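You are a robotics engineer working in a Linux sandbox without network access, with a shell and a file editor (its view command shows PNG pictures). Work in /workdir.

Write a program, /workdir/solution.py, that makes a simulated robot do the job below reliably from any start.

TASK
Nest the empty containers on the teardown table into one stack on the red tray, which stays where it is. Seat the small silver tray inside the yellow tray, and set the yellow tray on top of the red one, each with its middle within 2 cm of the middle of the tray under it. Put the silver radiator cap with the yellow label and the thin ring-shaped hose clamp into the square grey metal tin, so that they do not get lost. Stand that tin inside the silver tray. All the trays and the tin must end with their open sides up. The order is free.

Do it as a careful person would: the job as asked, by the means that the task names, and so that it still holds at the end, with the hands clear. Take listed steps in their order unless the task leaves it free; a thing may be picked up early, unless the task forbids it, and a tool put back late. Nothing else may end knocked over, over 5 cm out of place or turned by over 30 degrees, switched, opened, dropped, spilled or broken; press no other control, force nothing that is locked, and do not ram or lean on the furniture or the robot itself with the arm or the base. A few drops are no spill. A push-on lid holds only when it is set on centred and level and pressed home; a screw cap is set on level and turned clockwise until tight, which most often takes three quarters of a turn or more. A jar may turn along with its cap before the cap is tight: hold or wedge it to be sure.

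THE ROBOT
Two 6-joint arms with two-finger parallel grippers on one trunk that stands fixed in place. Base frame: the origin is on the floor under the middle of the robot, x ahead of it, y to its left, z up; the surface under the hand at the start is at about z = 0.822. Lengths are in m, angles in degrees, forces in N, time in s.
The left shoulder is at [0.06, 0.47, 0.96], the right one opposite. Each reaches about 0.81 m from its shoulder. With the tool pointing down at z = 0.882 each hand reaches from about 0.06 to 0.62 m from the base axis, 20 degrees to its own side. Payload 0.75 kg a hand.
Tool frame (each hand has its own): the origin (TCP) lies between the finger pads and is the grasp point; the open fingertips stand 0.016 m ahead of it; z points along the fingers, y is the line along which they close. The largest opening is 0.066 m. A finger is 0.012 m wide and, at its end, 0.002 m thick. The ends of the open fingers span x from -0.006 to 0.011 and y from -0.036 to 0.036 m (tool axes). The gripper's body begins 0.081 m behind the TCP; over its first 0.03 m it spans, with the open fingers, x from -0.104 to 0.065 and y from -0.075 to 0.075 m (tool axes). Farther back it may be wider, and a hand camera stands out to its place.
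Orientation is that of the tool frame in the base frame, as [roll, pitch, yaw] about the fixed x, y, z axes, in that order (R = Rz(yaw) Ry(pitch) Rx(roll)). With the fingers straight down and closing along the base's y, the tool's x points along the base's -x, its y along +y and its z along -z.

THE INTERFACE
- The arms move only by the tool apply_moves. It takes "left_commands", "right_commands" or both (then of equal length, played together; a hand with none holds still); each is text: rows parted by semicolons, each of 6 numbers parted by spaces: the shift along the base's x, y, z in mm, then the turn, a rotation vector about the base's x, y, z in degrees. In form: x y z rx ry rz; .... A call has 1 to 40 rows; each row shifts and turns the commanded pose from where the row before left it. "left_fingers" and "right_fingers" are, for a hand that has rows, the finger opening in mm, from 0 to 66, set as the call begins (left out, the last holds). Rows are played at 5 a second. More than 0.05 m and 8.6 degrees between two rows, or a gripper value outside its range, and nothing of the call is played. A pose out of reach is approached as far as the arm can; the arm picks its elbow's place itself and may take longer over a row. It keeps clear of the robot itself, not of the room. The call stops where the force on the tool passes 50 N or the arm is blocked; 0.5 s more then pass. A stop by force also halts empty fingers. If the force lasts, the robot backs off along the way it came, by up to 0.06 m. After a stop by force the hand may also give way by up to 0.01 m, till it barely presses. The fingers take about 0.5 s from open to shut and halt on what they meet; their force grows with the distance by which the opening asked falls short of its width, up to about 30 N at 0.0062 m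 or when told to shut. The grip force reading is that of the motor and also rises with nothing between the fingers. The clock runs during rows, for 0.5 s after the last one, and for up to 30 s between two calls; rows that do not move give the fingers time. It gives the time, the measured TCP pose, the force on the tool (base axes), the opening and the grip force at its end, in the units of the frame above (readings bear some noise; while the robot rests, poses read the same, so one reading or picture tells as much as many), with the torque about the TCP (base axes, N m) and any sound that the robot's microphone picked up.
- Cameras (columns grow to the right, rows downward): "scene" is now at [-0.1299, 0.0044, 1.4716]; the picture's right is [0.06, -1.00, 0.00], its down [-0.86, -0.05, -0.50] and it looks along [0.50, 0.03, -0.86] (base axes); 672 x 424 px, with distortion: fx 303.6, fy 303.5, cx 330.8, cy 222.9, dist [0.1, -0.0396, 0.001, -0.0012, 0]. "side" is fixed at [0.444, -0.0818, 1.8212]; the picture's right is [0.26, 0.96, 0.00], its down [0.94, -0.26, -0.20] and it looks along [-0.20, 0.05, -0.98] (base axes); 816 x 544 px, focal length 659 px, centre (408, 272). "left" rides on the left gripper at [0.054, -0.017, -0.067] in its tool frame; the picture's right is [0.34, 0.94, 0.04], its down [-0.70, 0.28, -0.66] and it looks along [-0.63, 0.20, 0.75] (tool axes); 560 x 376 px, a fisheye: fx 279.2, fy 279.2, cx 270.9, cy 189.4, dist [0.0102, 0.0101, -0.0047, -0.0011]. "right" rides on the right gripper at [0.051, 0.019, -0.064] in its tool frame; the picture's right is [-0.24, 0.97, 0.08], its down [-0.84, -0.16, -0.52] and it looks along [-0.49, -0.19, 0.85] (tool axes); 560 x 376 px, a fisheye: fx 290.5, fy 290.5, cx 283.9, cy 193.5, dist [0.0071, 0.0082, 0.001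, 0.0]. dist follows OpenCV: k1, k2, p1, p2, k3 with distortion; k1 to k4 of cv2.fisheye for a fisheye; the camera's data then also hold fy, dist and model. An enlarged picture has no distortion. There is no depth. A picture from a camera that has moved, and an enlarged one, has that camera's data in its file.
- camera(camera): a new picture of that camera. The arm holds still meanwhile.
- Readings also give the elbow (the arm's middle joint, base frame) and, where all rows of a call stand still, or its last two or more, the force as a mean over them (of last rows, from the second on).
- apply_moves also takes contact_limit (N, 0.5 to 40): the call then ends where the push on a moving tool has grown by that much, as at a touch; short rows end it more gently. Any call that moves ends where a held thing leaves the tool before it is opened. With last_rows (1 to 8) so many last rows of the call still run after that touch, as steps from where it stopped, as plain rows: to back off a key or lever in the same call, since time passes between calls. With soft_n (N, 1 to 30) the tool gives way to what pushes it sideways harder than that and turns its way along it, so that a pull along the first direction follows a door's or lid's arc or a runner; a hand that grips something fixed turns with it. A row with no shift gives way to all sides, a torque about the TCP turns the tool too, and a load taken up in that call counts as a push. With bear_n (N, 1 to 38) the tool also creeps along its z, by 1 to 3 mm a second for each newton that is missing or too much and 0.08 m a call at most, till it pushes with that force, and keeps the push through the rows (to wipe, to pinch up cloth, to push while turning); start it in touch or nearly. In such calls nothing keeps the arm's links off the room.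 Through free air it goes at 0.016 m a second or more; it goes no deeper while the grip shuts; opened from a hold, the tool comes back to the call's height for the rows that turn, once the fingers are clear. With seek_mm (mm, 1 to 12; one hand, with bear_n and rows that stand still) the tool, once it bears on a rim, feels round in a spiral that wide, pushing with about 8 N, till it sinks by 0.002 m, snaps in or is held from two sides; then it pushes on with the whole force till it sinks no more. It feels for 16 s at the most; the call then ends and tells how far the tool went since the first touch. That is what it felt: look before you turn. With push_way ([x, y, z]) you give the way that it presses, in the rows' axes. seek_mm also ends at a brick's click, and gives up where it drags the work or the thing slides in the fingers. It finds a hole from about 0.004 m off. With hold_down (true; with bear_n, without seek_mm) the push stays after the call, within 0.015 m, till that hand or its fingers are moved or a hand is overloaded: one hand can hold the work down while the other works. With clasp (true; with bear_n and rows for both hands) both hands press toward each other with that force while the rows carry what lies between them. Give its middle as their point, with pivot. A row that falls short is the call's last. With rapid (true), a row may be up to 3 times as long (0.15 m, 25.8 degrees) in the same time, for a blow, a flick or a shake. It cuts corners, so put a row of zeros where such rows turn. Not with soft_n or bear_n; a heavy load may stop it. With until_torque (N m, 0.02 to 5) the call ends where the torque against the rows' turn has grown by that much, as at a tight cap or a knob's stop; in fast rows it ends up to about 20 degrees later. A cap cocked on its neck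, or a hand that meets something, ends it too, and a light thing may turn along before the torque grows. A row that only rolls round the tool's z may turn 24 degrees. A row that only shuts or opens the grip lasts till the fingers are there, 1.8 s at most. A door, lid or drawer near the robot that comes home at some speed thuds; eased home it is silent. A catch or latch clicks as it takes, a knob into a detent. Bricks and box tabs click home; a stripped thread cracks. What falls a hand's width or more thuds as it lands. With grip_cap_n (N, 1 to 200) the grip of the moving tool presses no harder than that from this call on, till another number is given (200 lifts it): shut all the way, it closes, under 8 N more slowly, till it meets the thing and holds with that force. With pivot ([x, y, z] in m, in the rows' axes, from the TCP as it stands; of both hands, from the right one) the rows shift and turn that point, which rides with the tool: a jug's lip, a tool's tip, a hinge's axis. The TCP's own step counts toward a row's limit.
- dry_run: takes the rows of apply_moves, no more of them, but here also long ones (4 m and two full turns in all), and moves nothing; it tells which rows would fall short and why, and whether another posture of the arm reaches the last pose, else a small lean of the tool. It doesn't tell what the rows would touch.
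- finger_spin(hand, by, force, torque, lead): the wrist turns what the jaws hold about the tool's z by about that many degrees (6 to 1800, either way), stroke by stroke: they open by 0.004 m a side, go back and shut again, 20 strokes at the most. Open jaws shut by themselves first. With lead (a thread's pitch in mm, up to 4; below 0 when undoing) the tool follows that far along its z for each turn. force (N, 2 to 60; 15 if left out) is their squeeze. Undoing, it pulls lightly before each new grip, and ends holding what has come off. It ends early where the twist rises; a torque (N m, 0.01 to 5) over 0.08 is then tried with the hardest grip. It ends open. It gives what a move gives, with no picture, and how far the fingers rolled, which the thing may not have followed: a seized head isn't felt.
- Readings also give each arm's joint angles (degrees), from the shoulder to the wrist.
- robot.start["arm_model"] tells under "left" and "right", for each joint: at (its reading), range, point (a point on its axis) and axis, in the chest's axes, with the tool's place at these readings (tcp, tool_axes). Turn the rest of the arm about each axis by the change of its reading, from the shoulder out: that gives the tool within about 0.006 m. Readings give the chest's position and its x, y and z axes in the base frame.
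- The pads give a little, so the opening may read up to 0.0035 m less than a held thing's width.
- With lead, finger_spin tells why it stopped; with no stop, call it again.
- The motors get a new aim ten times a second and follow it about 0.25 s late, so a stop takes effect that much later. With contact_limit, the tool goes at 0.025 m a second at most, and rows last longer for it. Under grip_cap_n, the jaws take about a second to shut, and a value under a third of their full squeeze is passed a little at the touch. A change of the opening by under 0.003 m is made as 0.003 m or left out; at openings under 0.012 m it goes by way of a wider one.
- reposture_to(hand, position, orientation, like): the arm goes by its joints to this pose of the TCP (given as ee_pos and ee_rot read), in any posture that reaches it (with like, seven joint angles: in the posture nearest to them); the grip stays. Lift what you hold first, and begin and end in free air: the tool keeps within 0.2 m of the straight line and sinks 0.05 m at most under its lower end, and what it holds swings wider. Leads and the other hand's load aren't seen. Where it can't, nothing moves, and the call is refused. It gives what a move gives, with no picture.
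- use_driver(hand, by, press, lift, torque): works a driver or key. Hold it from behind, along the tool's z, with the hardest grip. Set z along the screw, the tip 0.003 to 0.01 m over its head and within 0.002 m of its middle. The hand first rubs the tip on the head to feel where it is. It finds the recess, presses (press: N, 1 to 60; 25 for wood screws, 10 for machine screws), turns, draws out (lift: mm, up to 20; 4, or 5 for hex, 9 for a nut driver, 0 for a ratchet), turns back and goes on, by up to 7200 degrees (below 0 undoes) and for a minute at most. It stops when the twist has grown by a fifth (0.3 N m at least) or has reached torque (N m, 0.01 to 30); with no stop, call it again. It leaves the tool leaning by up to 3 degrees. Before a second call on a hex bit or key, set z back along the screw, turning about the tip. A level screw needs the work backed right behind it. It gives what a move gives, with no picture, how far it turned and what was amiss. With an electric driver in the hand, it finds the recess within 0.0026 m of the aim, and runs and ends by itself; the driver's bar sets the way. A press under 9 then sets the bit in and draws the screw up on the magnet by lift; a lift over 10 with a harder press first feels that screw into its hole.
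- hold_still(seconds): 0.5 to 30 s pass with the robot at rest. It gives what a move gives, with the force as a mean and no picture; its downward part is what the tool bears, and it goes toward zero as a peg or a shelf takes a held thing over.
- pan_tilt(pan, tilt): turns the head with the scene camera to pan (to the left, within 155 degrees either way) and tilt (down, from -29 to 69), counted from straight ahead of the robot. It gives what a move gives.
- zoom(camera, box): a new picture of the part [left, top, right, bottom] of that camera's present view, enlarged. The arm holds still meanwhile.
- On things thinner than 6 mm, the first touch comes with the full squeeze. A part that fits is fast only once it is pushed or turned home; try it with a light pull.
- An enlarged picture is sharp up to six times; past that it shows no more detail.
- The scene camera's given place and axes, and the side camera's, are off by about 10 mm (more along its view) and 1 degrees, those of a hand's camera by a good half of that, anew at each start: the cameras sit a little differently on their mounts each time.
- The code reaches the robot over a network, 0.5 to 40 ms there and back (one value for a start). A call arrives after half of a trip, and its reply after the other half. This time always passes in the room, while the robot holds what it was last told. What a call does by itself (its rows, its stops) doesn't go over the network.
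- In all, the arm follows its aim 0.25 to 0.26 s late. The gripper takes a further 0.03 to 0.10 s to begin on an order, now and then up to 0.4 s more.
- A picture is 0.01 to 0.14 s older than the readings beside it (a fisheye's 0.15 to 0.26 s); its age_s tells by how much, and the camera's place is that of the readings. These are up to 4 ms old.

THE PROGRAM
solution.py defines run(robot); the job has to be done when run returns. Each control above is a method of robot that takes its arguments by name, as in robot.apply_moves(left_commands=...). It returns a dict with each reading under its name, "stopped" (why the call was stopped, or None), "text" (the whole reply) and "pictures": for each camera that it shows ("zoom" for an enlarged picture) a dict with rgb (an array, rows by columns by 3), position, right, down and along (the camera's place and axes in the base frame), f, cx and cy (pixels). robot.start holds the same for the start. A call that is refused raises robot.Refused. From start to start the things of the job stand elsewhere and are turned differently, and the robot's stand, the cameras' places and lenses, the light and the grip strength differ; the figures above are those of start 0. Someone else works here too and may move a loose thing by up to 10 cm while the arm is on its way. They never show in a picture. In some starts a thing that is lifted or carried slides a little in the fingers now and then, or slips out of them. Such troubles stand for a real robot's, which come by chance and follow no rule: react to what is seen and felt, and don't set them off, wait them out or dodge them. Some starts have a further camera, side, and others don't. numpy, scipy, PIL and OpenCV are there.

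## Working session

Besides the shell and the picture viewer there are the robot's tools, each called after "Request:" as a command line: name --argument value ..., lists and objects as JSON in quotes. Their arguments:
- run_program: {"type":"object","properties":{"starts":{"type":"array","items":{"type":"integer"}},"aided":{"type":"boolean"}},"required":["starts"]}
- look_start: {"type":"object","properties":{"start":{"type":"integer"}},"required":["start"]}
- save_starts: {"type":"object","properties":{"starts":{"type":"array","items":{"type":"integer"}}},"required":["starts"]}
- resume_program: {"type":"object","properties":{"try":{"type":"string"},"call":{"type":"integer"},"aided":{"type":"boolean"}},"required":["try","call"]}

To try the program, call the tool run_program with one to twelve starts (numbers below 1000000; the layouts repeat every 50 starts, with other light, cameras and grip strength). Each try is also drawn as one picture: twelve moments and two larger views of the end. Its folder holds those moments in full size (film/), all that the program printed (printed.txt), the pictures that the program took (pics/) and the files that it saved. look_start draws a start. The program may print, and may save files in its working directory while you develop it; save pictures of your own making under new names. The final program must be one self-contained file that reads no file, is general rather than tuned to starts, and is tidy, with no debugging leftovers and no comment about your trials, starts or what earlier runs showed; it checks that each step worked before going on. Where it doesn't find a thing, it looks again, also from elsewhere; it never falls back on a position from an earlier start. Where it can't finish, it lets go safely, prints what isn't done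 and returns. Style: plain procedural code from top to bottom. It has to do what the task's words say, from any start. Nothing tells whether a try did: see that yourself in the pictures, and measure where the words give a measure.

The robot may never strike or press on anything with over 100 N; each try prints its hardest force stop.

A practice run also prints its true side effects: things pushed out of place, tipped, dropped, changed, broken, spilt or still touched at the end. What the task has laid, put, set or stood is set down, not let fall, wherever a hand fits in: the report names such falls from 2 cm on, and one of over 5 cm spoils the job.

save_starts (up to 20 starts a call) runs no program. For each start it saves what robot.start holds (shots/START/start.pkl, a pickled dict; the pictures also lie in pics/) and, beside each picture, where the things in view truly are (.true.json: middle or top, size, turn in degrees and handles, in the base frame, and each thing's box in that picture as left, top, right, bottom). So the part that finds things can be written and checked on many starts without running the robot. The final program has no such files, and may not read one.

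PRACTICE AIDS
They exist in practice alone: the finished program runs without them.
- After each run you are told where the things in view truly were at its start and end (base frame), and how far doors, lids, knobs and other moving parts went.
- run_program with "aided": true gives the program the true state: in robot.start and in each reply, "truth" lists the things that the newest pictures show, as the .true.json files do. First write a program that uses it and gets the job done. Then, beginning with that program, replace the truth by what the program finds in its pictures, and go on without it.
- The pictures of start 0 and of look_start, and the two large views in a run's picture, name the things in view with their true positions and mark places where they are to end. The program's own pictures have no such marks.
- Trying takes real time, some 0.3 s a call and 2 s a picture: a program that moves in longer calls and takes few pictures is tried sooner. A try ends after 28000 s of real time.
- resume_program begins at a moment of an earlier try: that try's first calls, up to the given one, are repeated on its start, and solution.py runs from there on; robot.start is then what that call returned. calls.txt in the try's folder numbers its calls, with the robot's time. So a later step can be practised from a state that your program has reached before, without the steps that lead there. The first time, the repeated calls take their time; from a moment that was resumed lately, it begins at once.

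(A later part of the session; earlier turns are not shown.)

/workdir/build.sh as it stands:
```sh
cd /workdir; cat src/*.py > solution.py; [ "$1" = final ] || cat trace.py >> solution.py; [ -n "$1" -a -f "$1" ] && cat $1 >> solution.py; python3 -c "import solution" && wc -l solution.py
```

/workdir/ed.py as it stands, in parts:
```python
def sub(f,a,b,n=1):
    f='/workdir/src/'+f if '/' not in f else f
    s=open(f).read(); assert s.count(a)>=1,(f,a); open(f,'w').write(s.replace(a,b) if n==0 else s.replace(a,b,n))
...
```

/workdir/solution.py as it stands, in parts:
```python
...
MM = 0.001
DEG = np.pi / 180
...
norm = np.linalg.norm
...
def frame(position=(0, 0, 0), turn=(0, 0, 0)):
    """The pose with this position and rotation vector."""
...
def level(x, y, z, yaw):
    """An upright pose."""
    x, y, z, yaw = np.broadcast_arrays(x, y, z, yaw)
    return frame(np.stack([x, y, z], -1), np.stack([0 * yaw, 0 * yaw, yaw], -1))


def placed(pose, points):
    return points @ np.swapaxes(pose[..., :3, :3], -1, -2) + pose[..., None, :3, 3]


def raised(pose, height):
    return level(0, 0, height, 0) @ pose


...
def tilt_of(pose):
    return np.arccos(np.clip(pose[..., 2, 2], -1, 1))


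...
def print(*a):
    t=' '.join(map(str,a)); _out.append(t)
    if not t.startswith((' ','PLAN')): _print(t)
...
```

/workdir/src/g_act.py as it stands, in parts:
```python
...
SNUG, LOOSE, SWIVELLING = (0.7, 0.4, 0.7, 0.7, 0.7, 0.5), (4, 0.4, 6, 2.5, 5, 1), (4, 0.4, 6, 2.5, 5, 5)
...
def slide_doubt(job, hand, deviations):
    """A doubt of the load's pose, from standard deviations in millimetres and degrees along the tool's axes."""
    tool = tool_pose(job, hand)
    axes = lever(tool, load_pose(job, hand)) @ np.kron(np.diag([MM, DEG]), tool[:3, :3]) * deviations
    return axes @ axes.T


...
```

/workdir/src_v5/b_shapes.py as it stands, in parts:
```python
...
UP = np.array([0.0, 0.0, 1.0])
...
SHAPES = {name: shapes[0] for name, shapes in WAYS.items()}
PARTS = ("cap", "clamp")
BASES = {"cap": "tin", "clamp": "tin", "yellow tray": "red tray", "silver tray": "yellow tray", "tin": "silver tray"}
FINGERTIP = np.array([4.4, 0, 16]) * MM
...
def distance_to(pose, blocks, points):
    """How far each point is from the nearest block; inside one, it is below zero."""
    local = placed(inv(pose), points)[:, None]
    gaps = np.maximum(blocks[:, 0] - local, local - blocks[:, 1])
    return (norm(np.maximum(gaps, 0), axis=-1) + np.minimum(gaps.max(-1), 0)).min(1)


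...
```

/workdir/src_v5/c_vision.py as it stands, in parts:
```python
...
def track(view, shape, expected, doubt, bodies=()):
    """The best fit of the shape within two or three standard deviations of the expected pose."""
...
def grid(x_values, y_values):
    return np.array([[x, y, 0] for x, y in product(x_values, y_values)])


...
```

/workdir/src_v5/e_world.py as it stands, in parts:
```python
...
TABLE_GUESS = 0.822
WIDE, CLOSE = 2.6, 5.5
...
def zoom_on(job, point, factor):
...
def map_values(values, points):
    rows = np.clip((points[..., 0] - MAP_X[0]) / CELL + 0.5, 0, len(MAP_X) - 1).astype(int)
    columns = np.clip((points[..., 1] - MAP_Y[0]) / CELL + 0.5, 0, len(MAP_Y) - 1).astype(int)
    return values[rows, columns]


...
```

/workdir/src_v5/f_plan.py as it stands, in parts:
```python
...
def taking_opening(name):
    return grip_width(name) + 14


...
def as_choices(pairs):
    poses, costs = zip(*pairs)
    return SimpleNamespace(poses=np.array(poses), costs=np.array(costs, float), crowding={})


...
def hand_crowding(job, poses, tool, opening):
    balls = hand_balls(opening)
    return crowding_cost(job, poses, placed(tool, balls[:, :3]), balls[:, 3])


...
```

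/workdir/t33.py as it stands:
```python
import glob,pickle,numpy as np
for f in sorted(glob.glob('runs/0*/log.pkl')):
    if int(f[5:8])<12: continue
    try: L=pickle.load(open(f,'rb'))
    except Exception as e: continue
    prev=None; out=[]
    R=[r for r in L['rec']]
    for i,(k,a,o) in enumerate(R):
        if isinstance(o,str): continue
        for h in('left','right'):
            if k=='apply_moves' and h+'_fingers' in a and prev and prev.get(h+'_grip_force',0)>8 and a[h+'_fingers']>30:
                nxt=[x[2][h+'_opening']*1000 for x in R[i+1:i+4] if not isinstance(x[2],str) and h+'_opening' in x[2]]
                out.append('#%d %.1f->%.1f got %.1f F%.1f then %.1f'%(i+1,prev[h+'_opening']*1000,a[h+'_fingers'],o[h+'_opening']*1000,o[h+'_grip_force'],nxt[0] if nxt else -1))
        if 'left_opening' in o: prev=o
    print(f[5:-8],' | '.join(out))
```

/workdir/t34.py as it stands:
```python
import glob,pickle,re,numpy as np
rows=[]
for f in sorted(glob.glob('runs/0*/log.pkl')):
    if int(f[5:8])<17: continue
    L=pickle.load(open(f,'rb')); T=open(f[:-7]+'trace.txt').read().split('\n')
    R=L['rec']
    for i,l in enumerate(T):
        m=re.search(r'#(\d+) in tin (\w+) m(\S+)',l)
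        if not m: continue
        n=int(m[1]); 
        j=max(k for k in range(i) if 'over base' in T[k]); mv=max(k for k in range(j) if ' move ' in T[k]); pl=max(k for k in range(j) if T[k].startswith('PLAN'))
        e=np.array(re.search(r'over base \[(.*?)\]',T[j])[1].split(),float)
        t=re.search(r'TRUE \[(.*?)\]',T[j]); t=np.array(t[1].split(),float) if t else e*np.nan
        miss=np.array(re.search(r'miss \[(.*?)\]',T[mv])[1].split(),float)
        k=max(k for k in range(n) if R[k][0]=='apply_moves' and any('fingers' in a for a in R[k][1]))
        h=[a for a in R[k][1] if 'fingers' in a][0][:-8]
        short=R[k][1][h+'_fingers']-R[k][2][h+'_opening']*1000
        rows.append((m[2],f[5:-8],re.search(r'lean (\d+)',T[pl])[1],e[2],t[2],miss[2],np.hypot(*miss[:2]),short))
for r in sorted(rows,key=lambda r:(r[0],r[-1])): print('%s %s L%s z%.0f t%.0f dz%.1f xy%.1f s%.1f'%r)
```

```bash
cd /workdir && python3 t34.py | grep 023_ | awk '{printf "%s%s", $0, (NR%2? " || ":"\n")}' | sed 's/start//g'; python3 t33.py | grep 023_ | cut -c1-200; cat src/c_vision.py
```

```text
cap 023_59 L0 z34 t34 dz2.4 xy1.9 s-0.8 || cap 023_73 L21 z45 t43 dz3.7 xy0.9 s-0.5
cap 023_58 L0 z35 t36 dz-0.6 xy0.7 s-0.3 || cap 023_67 L0 z39 t39 dz1.5 xy0.9 s0.3
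cap 023_101 L0 z39 t39 dz1.4 xy2.0 s0.4 || cap 023_69 L0 z37 t38 dz1.2 xy2.8 s0.4
cap 023_23 L14 z44 t42 dz3.2 xy2.6 s0.4 || cap 023_74 L0 z39 t39 dz1.1 xy3.2 s0.4
clamp 023_59 L21 z47 t47 dz0.9 xy2.5 s-0.3 || clamp 023_67 L0 z38 t38 dz-1.2 xy1.7 s-0.3
clamp 023_23 L14 z43 t43 dz-1.2 xy1.0 s-0.1 || clamp 023_58 L0 z41 t41 dz-0.1 xy0.8 s-0.1
clamp 023_73 L14 z44 t44 dz3.1 xy2.3 s0.0 || clamp 023_69 L0 z37 t37 dz-0.3 xy1.6 s0.2
clamp 023_101 L7 z41 t40 dz0.9 xy0.8 s0.3 || clamp 023_74 L0 z41 t40 dz0.8 xy2.3 s0.3
023_start101 #49 43.5->48.9 got 48.5 F0.1 then 48.5 | #77 38.2->44.0 got 43.7 F0.0 then 44.2
023_start23 #33 43.6->49.0 got 48.6 F0.0 then 48.6 | #62 38.0->44.0 got 42.8 F0.0 then 40.1
023_start58 #49 44.4->49.3 got 49.6 F0.1 then 49.6 | #78 38.0->43.9 got 44.0 F0.1 then 44.0
023_start59 #35 43.9->49.1 got 49.9 F0.1 then 49.9 | #63 39.3->43.9 got 44.2 F0.1 then 44.2
023_start67 #41 43.8->49.1 got 48.8 F0.0 then 48.8 | #69 38.1->43.9 got 44.2 F2.8 then 45.1
023_start69 #34 43.7->49.1 got 48.7 F0.0 then 48.7 | #62 37.9->44.1 got 43.9 F0.0 then 43.9
023_start73 #36 43.7->49.0 got 49.5 F0.0 then 49.5 | #67 38.0->43.9 got 43.9 F0.0 then 43.9
023_start74 #34 43.6->49.0 got 48.6 F0.0 then 48.6 | #62 38.5->43.9 got 43.6 F0.0 then 43.6

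# ---------------------------------------------------------------------------------------------
# Pictures, and fitting shapes to them. A view's "stillness" is each pixel's distance from the
# nearest change since the survey: a thing that has moved is looked for only near changes.
# A fit holds a shape (None where too little of it is in view), its pose, the points of its edges
# in view, how well they match (0 to 1), and the information that the picture gives about the
# pose (an inverse doubt).
# ---------------------------------------------------------------------------------------------

FAINT, LIKELY, FOUND, SURE = 0.3, 0.4, 0.5, 0.6
PARTLY, MOSTLY = 0.25, 0.7


def make_view(picture):
    pose = frame(picture["position"])
    pose[:3, :3] = Rotation.from_matrix(np.transpose([picture[k] for k in ("right", "down", "along")])).as_matrix()
    image = cv2.GaussianBlur(picture["rgb"].astype(np.float32), (0, 0), 0.6)
    return SimpleNamespace(pose=pose, image=image, size=np.array(image.shape[1::-1]), maps={},
                           focal=np.array([picture["f"], picture.get("fy", picture["f"])]),
                           centre=np.array([picture["cx"], picture["cy"]]),
                           model=picture.get("model"), dist=picture.get("dist"),
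                           stillness=np.zeros(image.shape[:2], np.float32))


def project(view, points):
    """The pixels at which points of the base frame show."""
    local = (points - view.pose[:3, 3]) @ view.pose[:3, :3]
    radius, depth = np.hypot(local[..., 0], local[..., 1]) + 1e-9, local[..., 2]
    if view.model == "fisheye":
        angle = np.arctan2(radius, depth)
        scale = angle * np.polyval([*view.dist[::-1], 1], np.minimum(angle, 1.3) ** 2) / radius
    else:
        scale = 1 / np.maximum(depth, MM)
        if view.model == "radial":
            scale = scale * np.polyval([view.dist[1], view.dist[0], 1], (radius * scale) ** 2)
    return view.focal * local[..., :2] * scale[..., None] + view.centre


def in_picture(view, pixels):
    inside = ((pixels > 3) & (pixels < view.size - 4)).all(-1)
    if view.model == "fisheye":
        inside &= norm((pixels - view.centre) / view.focal, axis=-1) < 1.05
    return inside


def hidden(view, points, bodies):
    """Which points the bodies (pose, blocks, margin) hide from the camera."""
    result = np.zeros(len(points), bool)
    for pose, blocks, margin in bodies:
        start = placed(inv(pose), points)[:, None]
        way = (inv(pose) @ view.pose)[:3, 3] - start + 1e-12
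        low, high = (blocks[:, 0] - margin - start) / way, (blocks[:, 1] + margin - start) / way
        enter, leave = np.minimum(low, high).max(-1), np.maximum(low, high).min(-1)
        result |= ((leave > np.maximum(enter, 0)) & (leave < 1)).any(1)
    return result


def facing_edges(view, shape, pose):
    """The edges that would show if the thing were alone in the picture."""
    to_eye = (inv(pose) @ view.pose)[:3, 3] - shape.edges[:, 0]
    edges = shape.edges[(to_eye * shape.edges[:, 2]).sum(1) * (to_eye * shape.edges[:, 3]).sum(1) < 0]
    return edges[~hidden(view, placed(pose, edges[:, 0]), [(pose @ shape.core, shape.blocks, -0.8 * MM)])]


def visible_edges(view, shape, pose, bodies):
    edges = facing_edges(view, shape, pose)
    middles = placed(pose, edges[:, 0])
    return edges[~hidden(view, middles, bodies) & in_picture(view, project(view, middles))]


def drawn_edges(view, edges, pose):
    """Middle, half run and way across of each edge, in pixels."""
    middle = project(view, placed(pose, edges[:, 0]))
    run = project(view, placed(pose, edges[:, 0] + edges[:, 1])) - middle
    normal = run[:, ::-1] * [1, -1] / (norm(run, axis=1, keepdims=True) + 1e-9)
    way = project(view, placed(pose, edges[:, 0] + MM * edges[:, 4])) - middle
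    return middle, run, np.where((way * normal).sum(1, keepdims=True) < 0, -normal, normal)


def sample(image, pixels):
    flat = pixels.reshape(len(pixels), -1, 2).astype(np.float32)
    values = cv2.remap(image, flat, None, cv2.INTER_LINEAR, borderMode=cv2.BORDER_REPLICATE)
    return values.reshape(pixels.shape[:-1] + image.shape[2:])


def changes_across(view, edges, pose, reach):
    """Offsets and strengths (0 to 1) of the picture's sharp changes within reach pixels of each edge."""
    middle, run, normal = drawn_edges(view, edges, pose)
    across = np.arange(-reach - 1, reach + 1.1, 0.5)
    along = np.linspace(-0.85, 0.85, 7)[:, None] * run[:, None]
    pixels = (middle[:, None] + across[:, None] * normal[:, None])[:, :, None] + along[:, None]
    profile = sample(view.image, pixels).mean(2)
    slope = (profile[:, 2:] - profile[:, :-2]) / (profile.mean((1, 2), keepdims=True) + 20)
    mix = edges[:, None, 5]
    slope = np.where(mix.any(2), np.maximum((slope * mix).sum(2), 0), norm(slope, axis=2) / 3 ** 0.5)
    before, here, after = slope[:, :-2], slope[:, 1:-1], slope[:, 2:]
    peak = (here > before) & (here >= after)
    offsets = across[2:-2] + 0.25 * peak * (after - before) / np.maximum(2 * here - before - after, 1e-9)
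    faint = np.maximum(0.035, 0.3 * here.max(1, keepdims=True))
    return middle, normal, offsets, peak * here ** 2 / (here ** 2 + faint ** 2)


def least_edges(shape):
    return 12 if shape.metal else 6


def no_fit(pose):
    return SimpleNamespace(shape=None, pose=pose, points=[], match=0.0, information=np.zeros((6, 6)))


def best_of(fits):
    return max(fits, key=lambda fit: fit.match, default=no_fit(np.eye(4)))


def refine(view, shape, pose, expected, doubt, bodies):
    """Draws the pose onto the nearest edges in the picture, held to the expected pose within the doubt."""
    for slack in (4, 2, 1, 0.7):
        edges = visible_edges(view, shape, pose, bodies)
        if len(edges) < least_edges(shape):
            return no_fit(expected)
        middle, normal, offsets, strength = changes_across(view, edges, pose, 3 * slack + 1)
        for _ in range(4):
            trials = nudged(pose, np.r_[np.zeros((1, 6)), 1e-5 * np.eye(6)])
            moved = ((project(view, placed(trials, edges[:, 0])) - middle) * normal).sum(-1)
            slopes = (moved[1:] - moved[0]).T / 1e-5
            misses = offsets - moved[0][:, None]
            pull = strength * np.exp(-0.5 * (misses / slack) ** 2)
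            miss, weight = misses[np.arange(len(edges)), pull.argmax(1)], pull.max(1)
            information = slopes.T @ (weight[:, None] * slopes)
            gradient = slopes.T @ (weight * miss) - inv(doubt) @ step_between(expected, pose)
            pose = nudged(pose, np.linalg.solve(information + inv(doubt), gradient))
    points = placed(pose, edges[:, 0])
    return SimpleNamespace(shape=shape, pose=pose, points=points, match=weight.mean(), information=information)


def change_maps(view, mix, slack):
    """Nearness (0 to 255) to a sharp rise in the mix, one map for each of 16 directions."""
    if (mix, slack) in view.maps:
        return view.maps[mix, slack]
    if slack:
        disc = cv2.getStructuringElement(cv2.MORPH_ELLIPSE, (2 * slack + 1, 2 * slack + 1))
        maps = [cv2.GaussianBlur(cv2.dilate(sharp, disc), (0, 0), 0.6 * slack) for sharp in change_maps(view, mix, 0)]
    else:
        image = view.image @ np.float32(mix if any(mix) else BRIGHT)
        light = cv2.blur(view.image @ np.float32(BRIGHT), (9, 9)) + 20
        slope, angle = cv2.cartToPolar(*(cv2.Sobel(image, -1, *order) / (8 * light) for order in ((1, 0), (0, 1))))
        strength = 255 * slope ** 2 / (slope ** 2 + 0.05 ** 2)
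        shares = np.cos(np.arange(256) * np.pi / 128 - np.arange(16)[:, None] * np.pi / 8).astype(np.float32)
        shares = (np.maximum(shares, 0) if any(mix) else shares) ** 6
        direction = np.round(angle * 128 / np.pi).astype(int) % 256
        maps = [cv2.blur(np.uint8(strength * share[direction]), (3, 3)) for share in shares]
    view.maps[mix, slack] = np.array(maps)
    return view.maps[mix, slack]


def rough_match(view, edges, pose, pixels, slack):
    """How well the edges, turned much as at the pose, match at each set of pixels."""
    normal = drawn_edges(view, edges, pose)[2]
    direction = np.round(np.arctan2(normal[:, 1], normal[:, 0]) * 8 / np.pi).astype(int) % 16
    columns, rows = ((pixels[..., k] + 0.5).clip(0, view.size[k] - 1).astype(int) for k in (0, 1))
    total = 0
    for mix in set(map(tuple, edges[:, 5])):
        these = (edges[:, 5] == mix).all(1)
        total += change_maps(view, mix, slack)[direction[these], rows[:, these], columns[:, these]].sum(1)
    return total / (255 * len(edges))


def track(view, shape, expected, doubt, bodies=()):
    """The best fit of the shape within two or three standard deviations of the expected pose."""
    edges = visible_edges(view, shape, expected, bodies)
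    if len(edges) < least_edges(shape):
        return no_fit(expected)
    random, root = np.random.default_rng(0), np.linalg.cholesky(doubt).T
    steps = random.normal(size=(4000, 6))
    for slack, jitter in ((5, 0.25), (3, 0.1), (2, 0.04), (2, 0)):
        matches = [rough_match(view, edges, expected, project(view, placed(batch, edges[:, 0])), slack)
                   for batch in np.split(nudged(expected, steps @ root), len(steps) // 500)]
        best = steps[np.argsort(0.003 * (steps ** 2).sum(1) - np.concatenate(matches))[:100]]
        steps = np.repeat(best, 15, 0) + jitter * random.normal(size=(1500, 6))
    view.maps.clear()
    starts = [expected, *nudged(expected, best[:60:15] @ root)]
    return best_of([refine(view, shape, start, expected, doubt, bodies) for start in starts])


def fit_bias(view, shape, pose):
    """The doubt that is left in the best of fits: most of all in how far away a shining thing is."""
    ray = np.r_[(pose - view.pose)[:3, 3], 0, 0, 0]
    ray *= norm(ray) / 0.25
    return ((1.2 if shape.metal else 0.4) * MM / shape.size[0]) ** 2 * (np.outer(ray, ray) + spread(60, 60, 130, 60))


def vetted(view, fit, share):
    """Marks a fit down where under this share shows, nothing changed, metal is coloured or only parallels match."""
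    if fit.shape:
        pixels = project(view, fit.points)
        fit.match *= in_picture(view, project(view, placed(fit.pose, fit.shape.edges[:, 0]))).mean()
        fit.match *= min(1, len(pixels) / (share * len(facing_edges(view, fit.shape, fit.pose)) + 1))
        fit.match *= np.median(sample(view.stillness, pixels)) < 4
        colours, strengths = sample(view.image, pixels), np.linalg.eigvalsh(fit.information[:3, :3]) + 1
        if is_tipped(fit.shape):
            fit.match *= min(1, 5 * strengths[1] / strengths[2]) * (tilt_of(fit.pose) < 20 * DEG)
        elif fit.shape.metal and np.median(colours.min(1) / (colours.max(1) + 1)) < 0.5:
            fit.match *= 0.5
    return fit


def grid(x_values, y_values):
    return np.array([[x, y, 0] for x, y in product(x_values, y_values)])


def search(view, shape, middle, reach, bodies, share):
    """The best fits of the shape, turned any way, that stand level with the middle and within reach of it."""
    pixel = norm(middle - view.pose[:3, 3]) / view.focal[0]
    count = int(np.ceil(reach / 0.05))
    tiles = np.linspace(-reach, reach, 2 * count + 1)[1::2]
    inside = np.arange(-reach / count, reach / count, 4 * pixel)
    shifts = grid(inside, inside)
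    found = []
    for tile in middle + grid(tiles, tiles):
        pixels = project(view, tile + shifts)
        shown = in_picture(view, pixels) & (sample(view.stillness, pixels) * pixel < shape.size[1] / 2)
        if not shown.any():
            continue
        offsets = pixels[shown] - project(view, tile)
        for pose in level(*tile, np.arange(0, shape.period, 12 * pixel / norm(shape.size[:2]))):
            edges = facing_edges(view, shape, pose)
            merit = rough_match(view, edges, pose, project(view, placed(pose, edges[:, 0])) + offsets[:, None], 3)
            found.append((merit.max(), frame(shifts[shown][merit.argmax()]) @ pose))
    view.maps.clear()
    starts = []
    for _, pose in sorted(found, key=lambda item: -item[0]):
        if len(starts) < 15 and sum(norm((pose - other)[:3, 3]) < 0.02 for other in starts) < 3:
            starts.append(pose)
    doubt = spread(15, 15, 10 if is_tipped(shape) else 1.5, 5)
    return [vetted(view, refine(view, shape, start, start, doubt, bodies), share) for start in starts]
```

View /workdir/runs/023_start67/film.png

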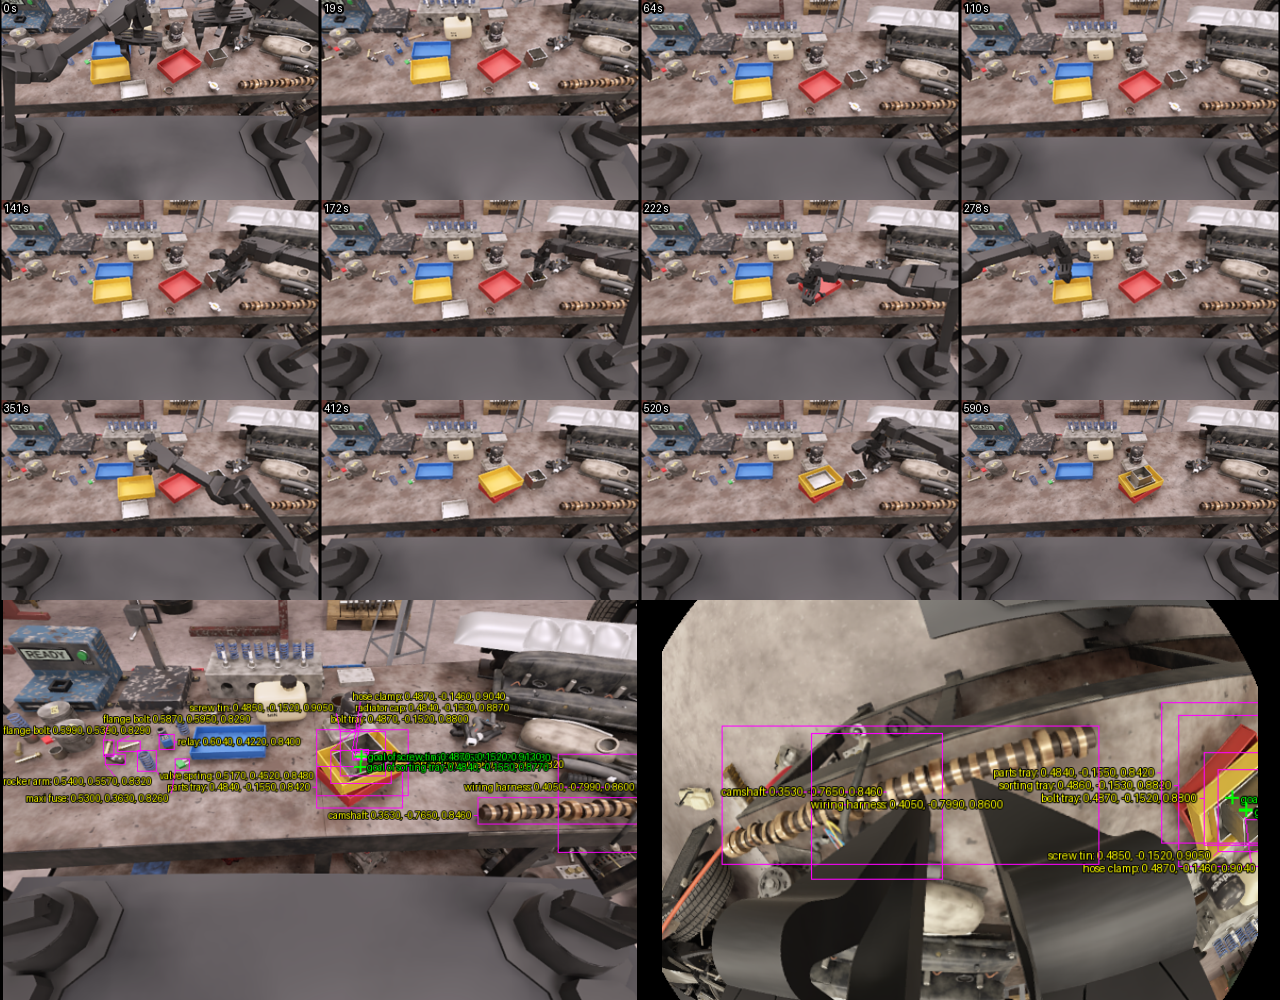

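```bash
cd /workdir && sh build.sh final && cp -r src src_v6 && python3 - <<'E'
import ast,re
s=open('solution.py').read(); t=ast.parse(s)
names=[]
for n in t.body:
    if isinstance(n,(ast.FunctionDef,ast.ClassDef)): names.append(n.name)
    elif isinstance(n,ast.Assign):
        for x in ast.walk(n.targets[0]):
            if isinstance(x,ast.Name): names.append(x.id)
    elif isinstance(n,(ast.Import,ast.ImportFrom)): names+= [a.asname or a.name for a in n.names]
used={x.id for x in ast.walk(t) if isinstance(x,ast.Name) and isinstance(x.ctx,ast.Load)}
print('unused',[n for n in names if n not in used])
for f in t.body:
    if isinstance(f,ast.FunctionDef):
        st={x.id for x in ast.walk(f) if isinstance(x,ast.Name) and isinstance(x.ctx,ast.Store)}|{a.arg for a in f.args.args}
        ld={x.id for x in ast.walk(f) if isinstance(x,ast.Name) and isinstance(x.ctx,ast.Load)}
        u=st-ld-{'_'}
        if u: print(f.name,u)
print('longest',max(map(len,s.split('\n'))), [i+1 for i,l in enumerate(s.split('\n')) if len(l)>125])
print(re.findall(r'.*(?:truth|open\(|pickle|trial |start \d|debug|TODO).*',s))
E
```

```text
1403 solution.py
unused []
survey {'lengths'}
longest 129 [1058, 1177, 1206]
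[]
```

```bash
cd /workdir && awk 'length>120 {print FILENAME": "$0}' src/*.py
```

```text
src/b_shapes.py:         shapes.append(SimpleNamespace(edges=edges, blocks=shape.blocks.copy(), core=core, period=2 * np.pi, tips=tips * MM,
src/d_arm.py:     progress = np.r_[0, np.cumsum(np.maximum(norm(steps[:, :3], axis=1) / 0.02, norm(steps[:, 3:], axis=1) / (5 * DEG)))]
src/e_world.py:     views = [zoom_on(job, point, WIDE) for point in placed(job.levelling, grid([0.47], [0.3, -0.35, 0]) + TABLE_GUESS * UP)]
src/f_plan.py:     return as_choices([(level(x, y, shape.tips, heading * DEG) @ frame(turn=(0, (180 - lean) * DEG, 0)) @ frame(-FINGERTIP),
src/f_plan.py:                         cost + (abs(lean) / 28) ** 3) for (x, y, heading, cost), lean in product(holds, range(-49, 50, 7))])
src/f_plan.py:     return 2 * max(1 - room / (7 * MM), 0) ** 2 + min(0.5 * (heights < map_values(job.clutter, points) - 5 * MM).sum(), 4)
src/f_plan.py:             best = SimpleNamespace(name=name, hand=hand, grip=grip, goal=goal, heights=heights, base=BASES[name], cost=cost)
src/g_act.py:     slid = track(view, shape, raised(pose, -3 * MM), slide_doubt(job, hand, SWIVELLING if hand.load in PARTS else LOOSE), bodies)
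src/g_act.py:         room = distance_to(tin, SHAPES["tin"].blocks[1:], placed(trials, points).reshape(-1, 3)).reshape(len(trials), -1).min(1)
src/g_act.py:         in_place = aside < 0.01 and above < (0.014 if name == "tin" else 0.022) and (name in PARTS or tilt_of(pose) < 7 * DEG)
src/h_run.py:         grips.costs += [hand_crowding(job, job.poses, tool, taking_opening(name)) for tool in job.poses[name] @ grips.poses]
src/h_run.py:     job = SimpleNamespace(robot=robot, readings=dict(robot.start), table=TABLE_GUESS, levelling=np.eye(4), first_views=[],
```

```bash
cd /workdir && cat > /tmp/e.py <<'E'
from ed import *
sub('b_shapes.py','''        shapes.append(SimpleNamespace(edges=edges, blocks=shape.blocks.copy(), core=core, period=2 * np.pi, tips=tips * MM,
                                      size=np.r_[shape.size[:2], edges[:, 0, 2].max()], metal=shape.metal))
''','''        size = np.r_[shape.size[:2], edges[:, 0, 2].max()]
        shapes.append(SimpleNamespace(edges=edges, blocks=shape.blocks.copy(), core=core, size=size,
                                      period=2 * np.pi, tips=tips * MM, metal=shape.metal))
''')
sub('d_arm.py','''    progress = np.r_[0, np.cumsum(np.maximum(norm(steps[:, :3], axis=1) / 0.02, norm(steps[:, 3:], axis=1) / (5 * DEG)))]
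''','''    lengths = np.maximum(norm(steps[:, :3], axis=1) / 0.02, norm(steps[:, 3:], axis=1) / (5 * DEG))
    progress = np.r_[0, np.cumsum(lengths)]
''')
sub('e_world.py','''    views = [zoom_on(job, point, WIDE) for point in placed(job.levelling, grid([0.47], [0.3, -0.35, 0]) + TABLE_GUESS * UP)]
''','''    middles = placed(job.levelling, grid([0.47], [0.3, -0.35, 0]) + TABLE_GUESS * UP)
    views = [zoom_on(job, middle, WIDE) for middle in middles]
''')
sub('f_plan.py','''    return as_choices([(level(x, y, shape.tips, heading * DEG) @ frame(turn=(0, (180 - lean) * DEG, 0)) @ frame(-FINGERTIP),
                        cost + (abs(lean) / 28) ** 3) for (x, y, heading, cost), lean in product(holds, range(-49, 50, 7))])
''','''    grips = []
    for (x, y, heading, cost), lean in product(holds, range(-49, 50, 7)):
        fingertips = level(x, y, shape.tips, heading * DEG) @ frame(turn=(0, (180 - lean) * DEG, 0))
        grips.append((fingertips @ frame(-FINGERTIP), cost + (abs(lean) / 28) ** 3))
    return as_choices(grips)
''')
sub('f_plan.py','''    return 2 * max(1 - room / (7 * MM), 0) ** 2 + min(0.5 * (heights < map_values(job.clutter, points) - 5 * MM).sum(), 4)
''','''    in_clutter = heights < map_values(job.clutter, points) - 5 * MM
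    return 2 * max(1 - room / (7 * MM), 0) ** 2 + min(0.5 * in_clutter.sum(), 4)
''')
sub('f_plan.py','''            best = SimpleNamespace(name=name, hand=hand, grip=grip, goal=goal, heights=heights, base=BASES[name], cost=cost)
''','''            best = SimpleNamespace(name=name, base=BASES[name], hand=hand, grip=grip, goal=goal, heights=heights,
                                   cost=cost)
''')
sub('g_act.py','''    slid = track(view, shape, raised(pose, -3 * MM), slide_doubt(job, hand, SWIVELLING if hand.load in PARTS else LOOSE), bodies)
''','''    slide = slide_doubt(job, hand, SWIVELLING if hand.load in PARTS else LOOSE)
    slid = track(view, shape, raised(pose, -3 * MM), slide, bodies)
''')
sub('g_act.py','''        room = distance_to(tin, SHAPES["tin"].blocks[1:], placed(trials, points).reshape(-1, 3)).reshape(len(trials), -1).min(1)
''','''        gaps = distance_to(tin, SHAPES["tin"].blocks[1:], placed(trials, points).reshape(-1, 3))
        room = gaps.reshape(len(trials), -1).min(1)
''')
sub('g_act.py','''        in_place = aside < 0.01 and above < (0.014 if name == "tin" else 0.022) and (name in PARTS or tilt_of(pose) < 7 * DEG)
''','''        upright = name in PARTS or tilt_of(pose) < 7 * DEG
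        in_place = upright and aside < 0.01 and above < (0.014 if name == "tin" else 0.022)
''')
sub('g_act.py','trials','poses',0)
sub('c_vision.py','trials','nearby',0)
sub('h_run.py','''        grips.costs += [hand_crowding(job, job.poses, tool, taking_opening(name)) for tool in job.poses[name] @ grips.poses]
''','''        tools = job.poses[name] @ grips.poses
        grips.costs += [hand_crowding(job, job.poses, tool, taking_opening(name)) for tool in tools]
''')
sub('h_run.py','''    job = SimpleNamespace(robot=robot, readings=dict(robot.start), table=TABLE_GUESS, levelling=np.eye(4), first_views=[],
                          poses={}, in_tin={},''','''    job = SimpleNamespace(robot=robot, readings=dict(robot.start), table=TABLE_GUESS, levelling=np.eye(4),
                          first_views=[], poses={}, in_tin={},''')
E
PYTHONPATH=. python3 /tmp/e.py && sh build.sh final && awk 'length>120' solution.py; grep -n -A20 "^def deepest_goal" solution.py
```

```text
1415 solution.py
1176:def deepest_goal(job, hand, goal):
1177-    """The pose near the goal at which the fingers bring their part deepest into the tin."""
1178-    tin, balls = job.poses["tin"], hand_balls(leaving_opening(hand.load))
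1179-    points = np.r_[placed(hand.grip, balls[balls[:, 2] > -0.035, :3]), SHAPES[hand.load].edges[:, 0]]
1180-    shifts = np.arange(-8, 9, 1.6) * MM
1181-    poses = nudged(goal, [[x, y, 0, 0, 0, yaw * DEG] for x, y, yaw in product(shifts, shifts, (-8, 0, 8))])
1182-    floor = tin[2, 3] + WALL + sum(SHAPES[name].size[2] for name in job.in_tin)
1183-    goal = raised(goal, 0.005)
1184-    for height in np.arange(goal[2, 3], floor, -2 * MM):
1185-        poses[:, 2, 3] = height
1186-        gaps = distance_to(tin, SHAPES["tin"].blocks[1:], placed(poses, points).reshape(-1, 3))
1187-        room = gaps.reshape(len(poses), -1).min(1)
1188-        if room.max() < 1.5 * MM:
1189-            break
1190-        goal = poses[room.argmax()].copy()
1191-    return goal
1192-
1193-
1194-def bring(job, plan):
1195-    """Carries the load over its goal, lines it up just above the rim and lowers it."""
1196-    hand, goal, name = plan.hand, plan.goal, plan.name
```

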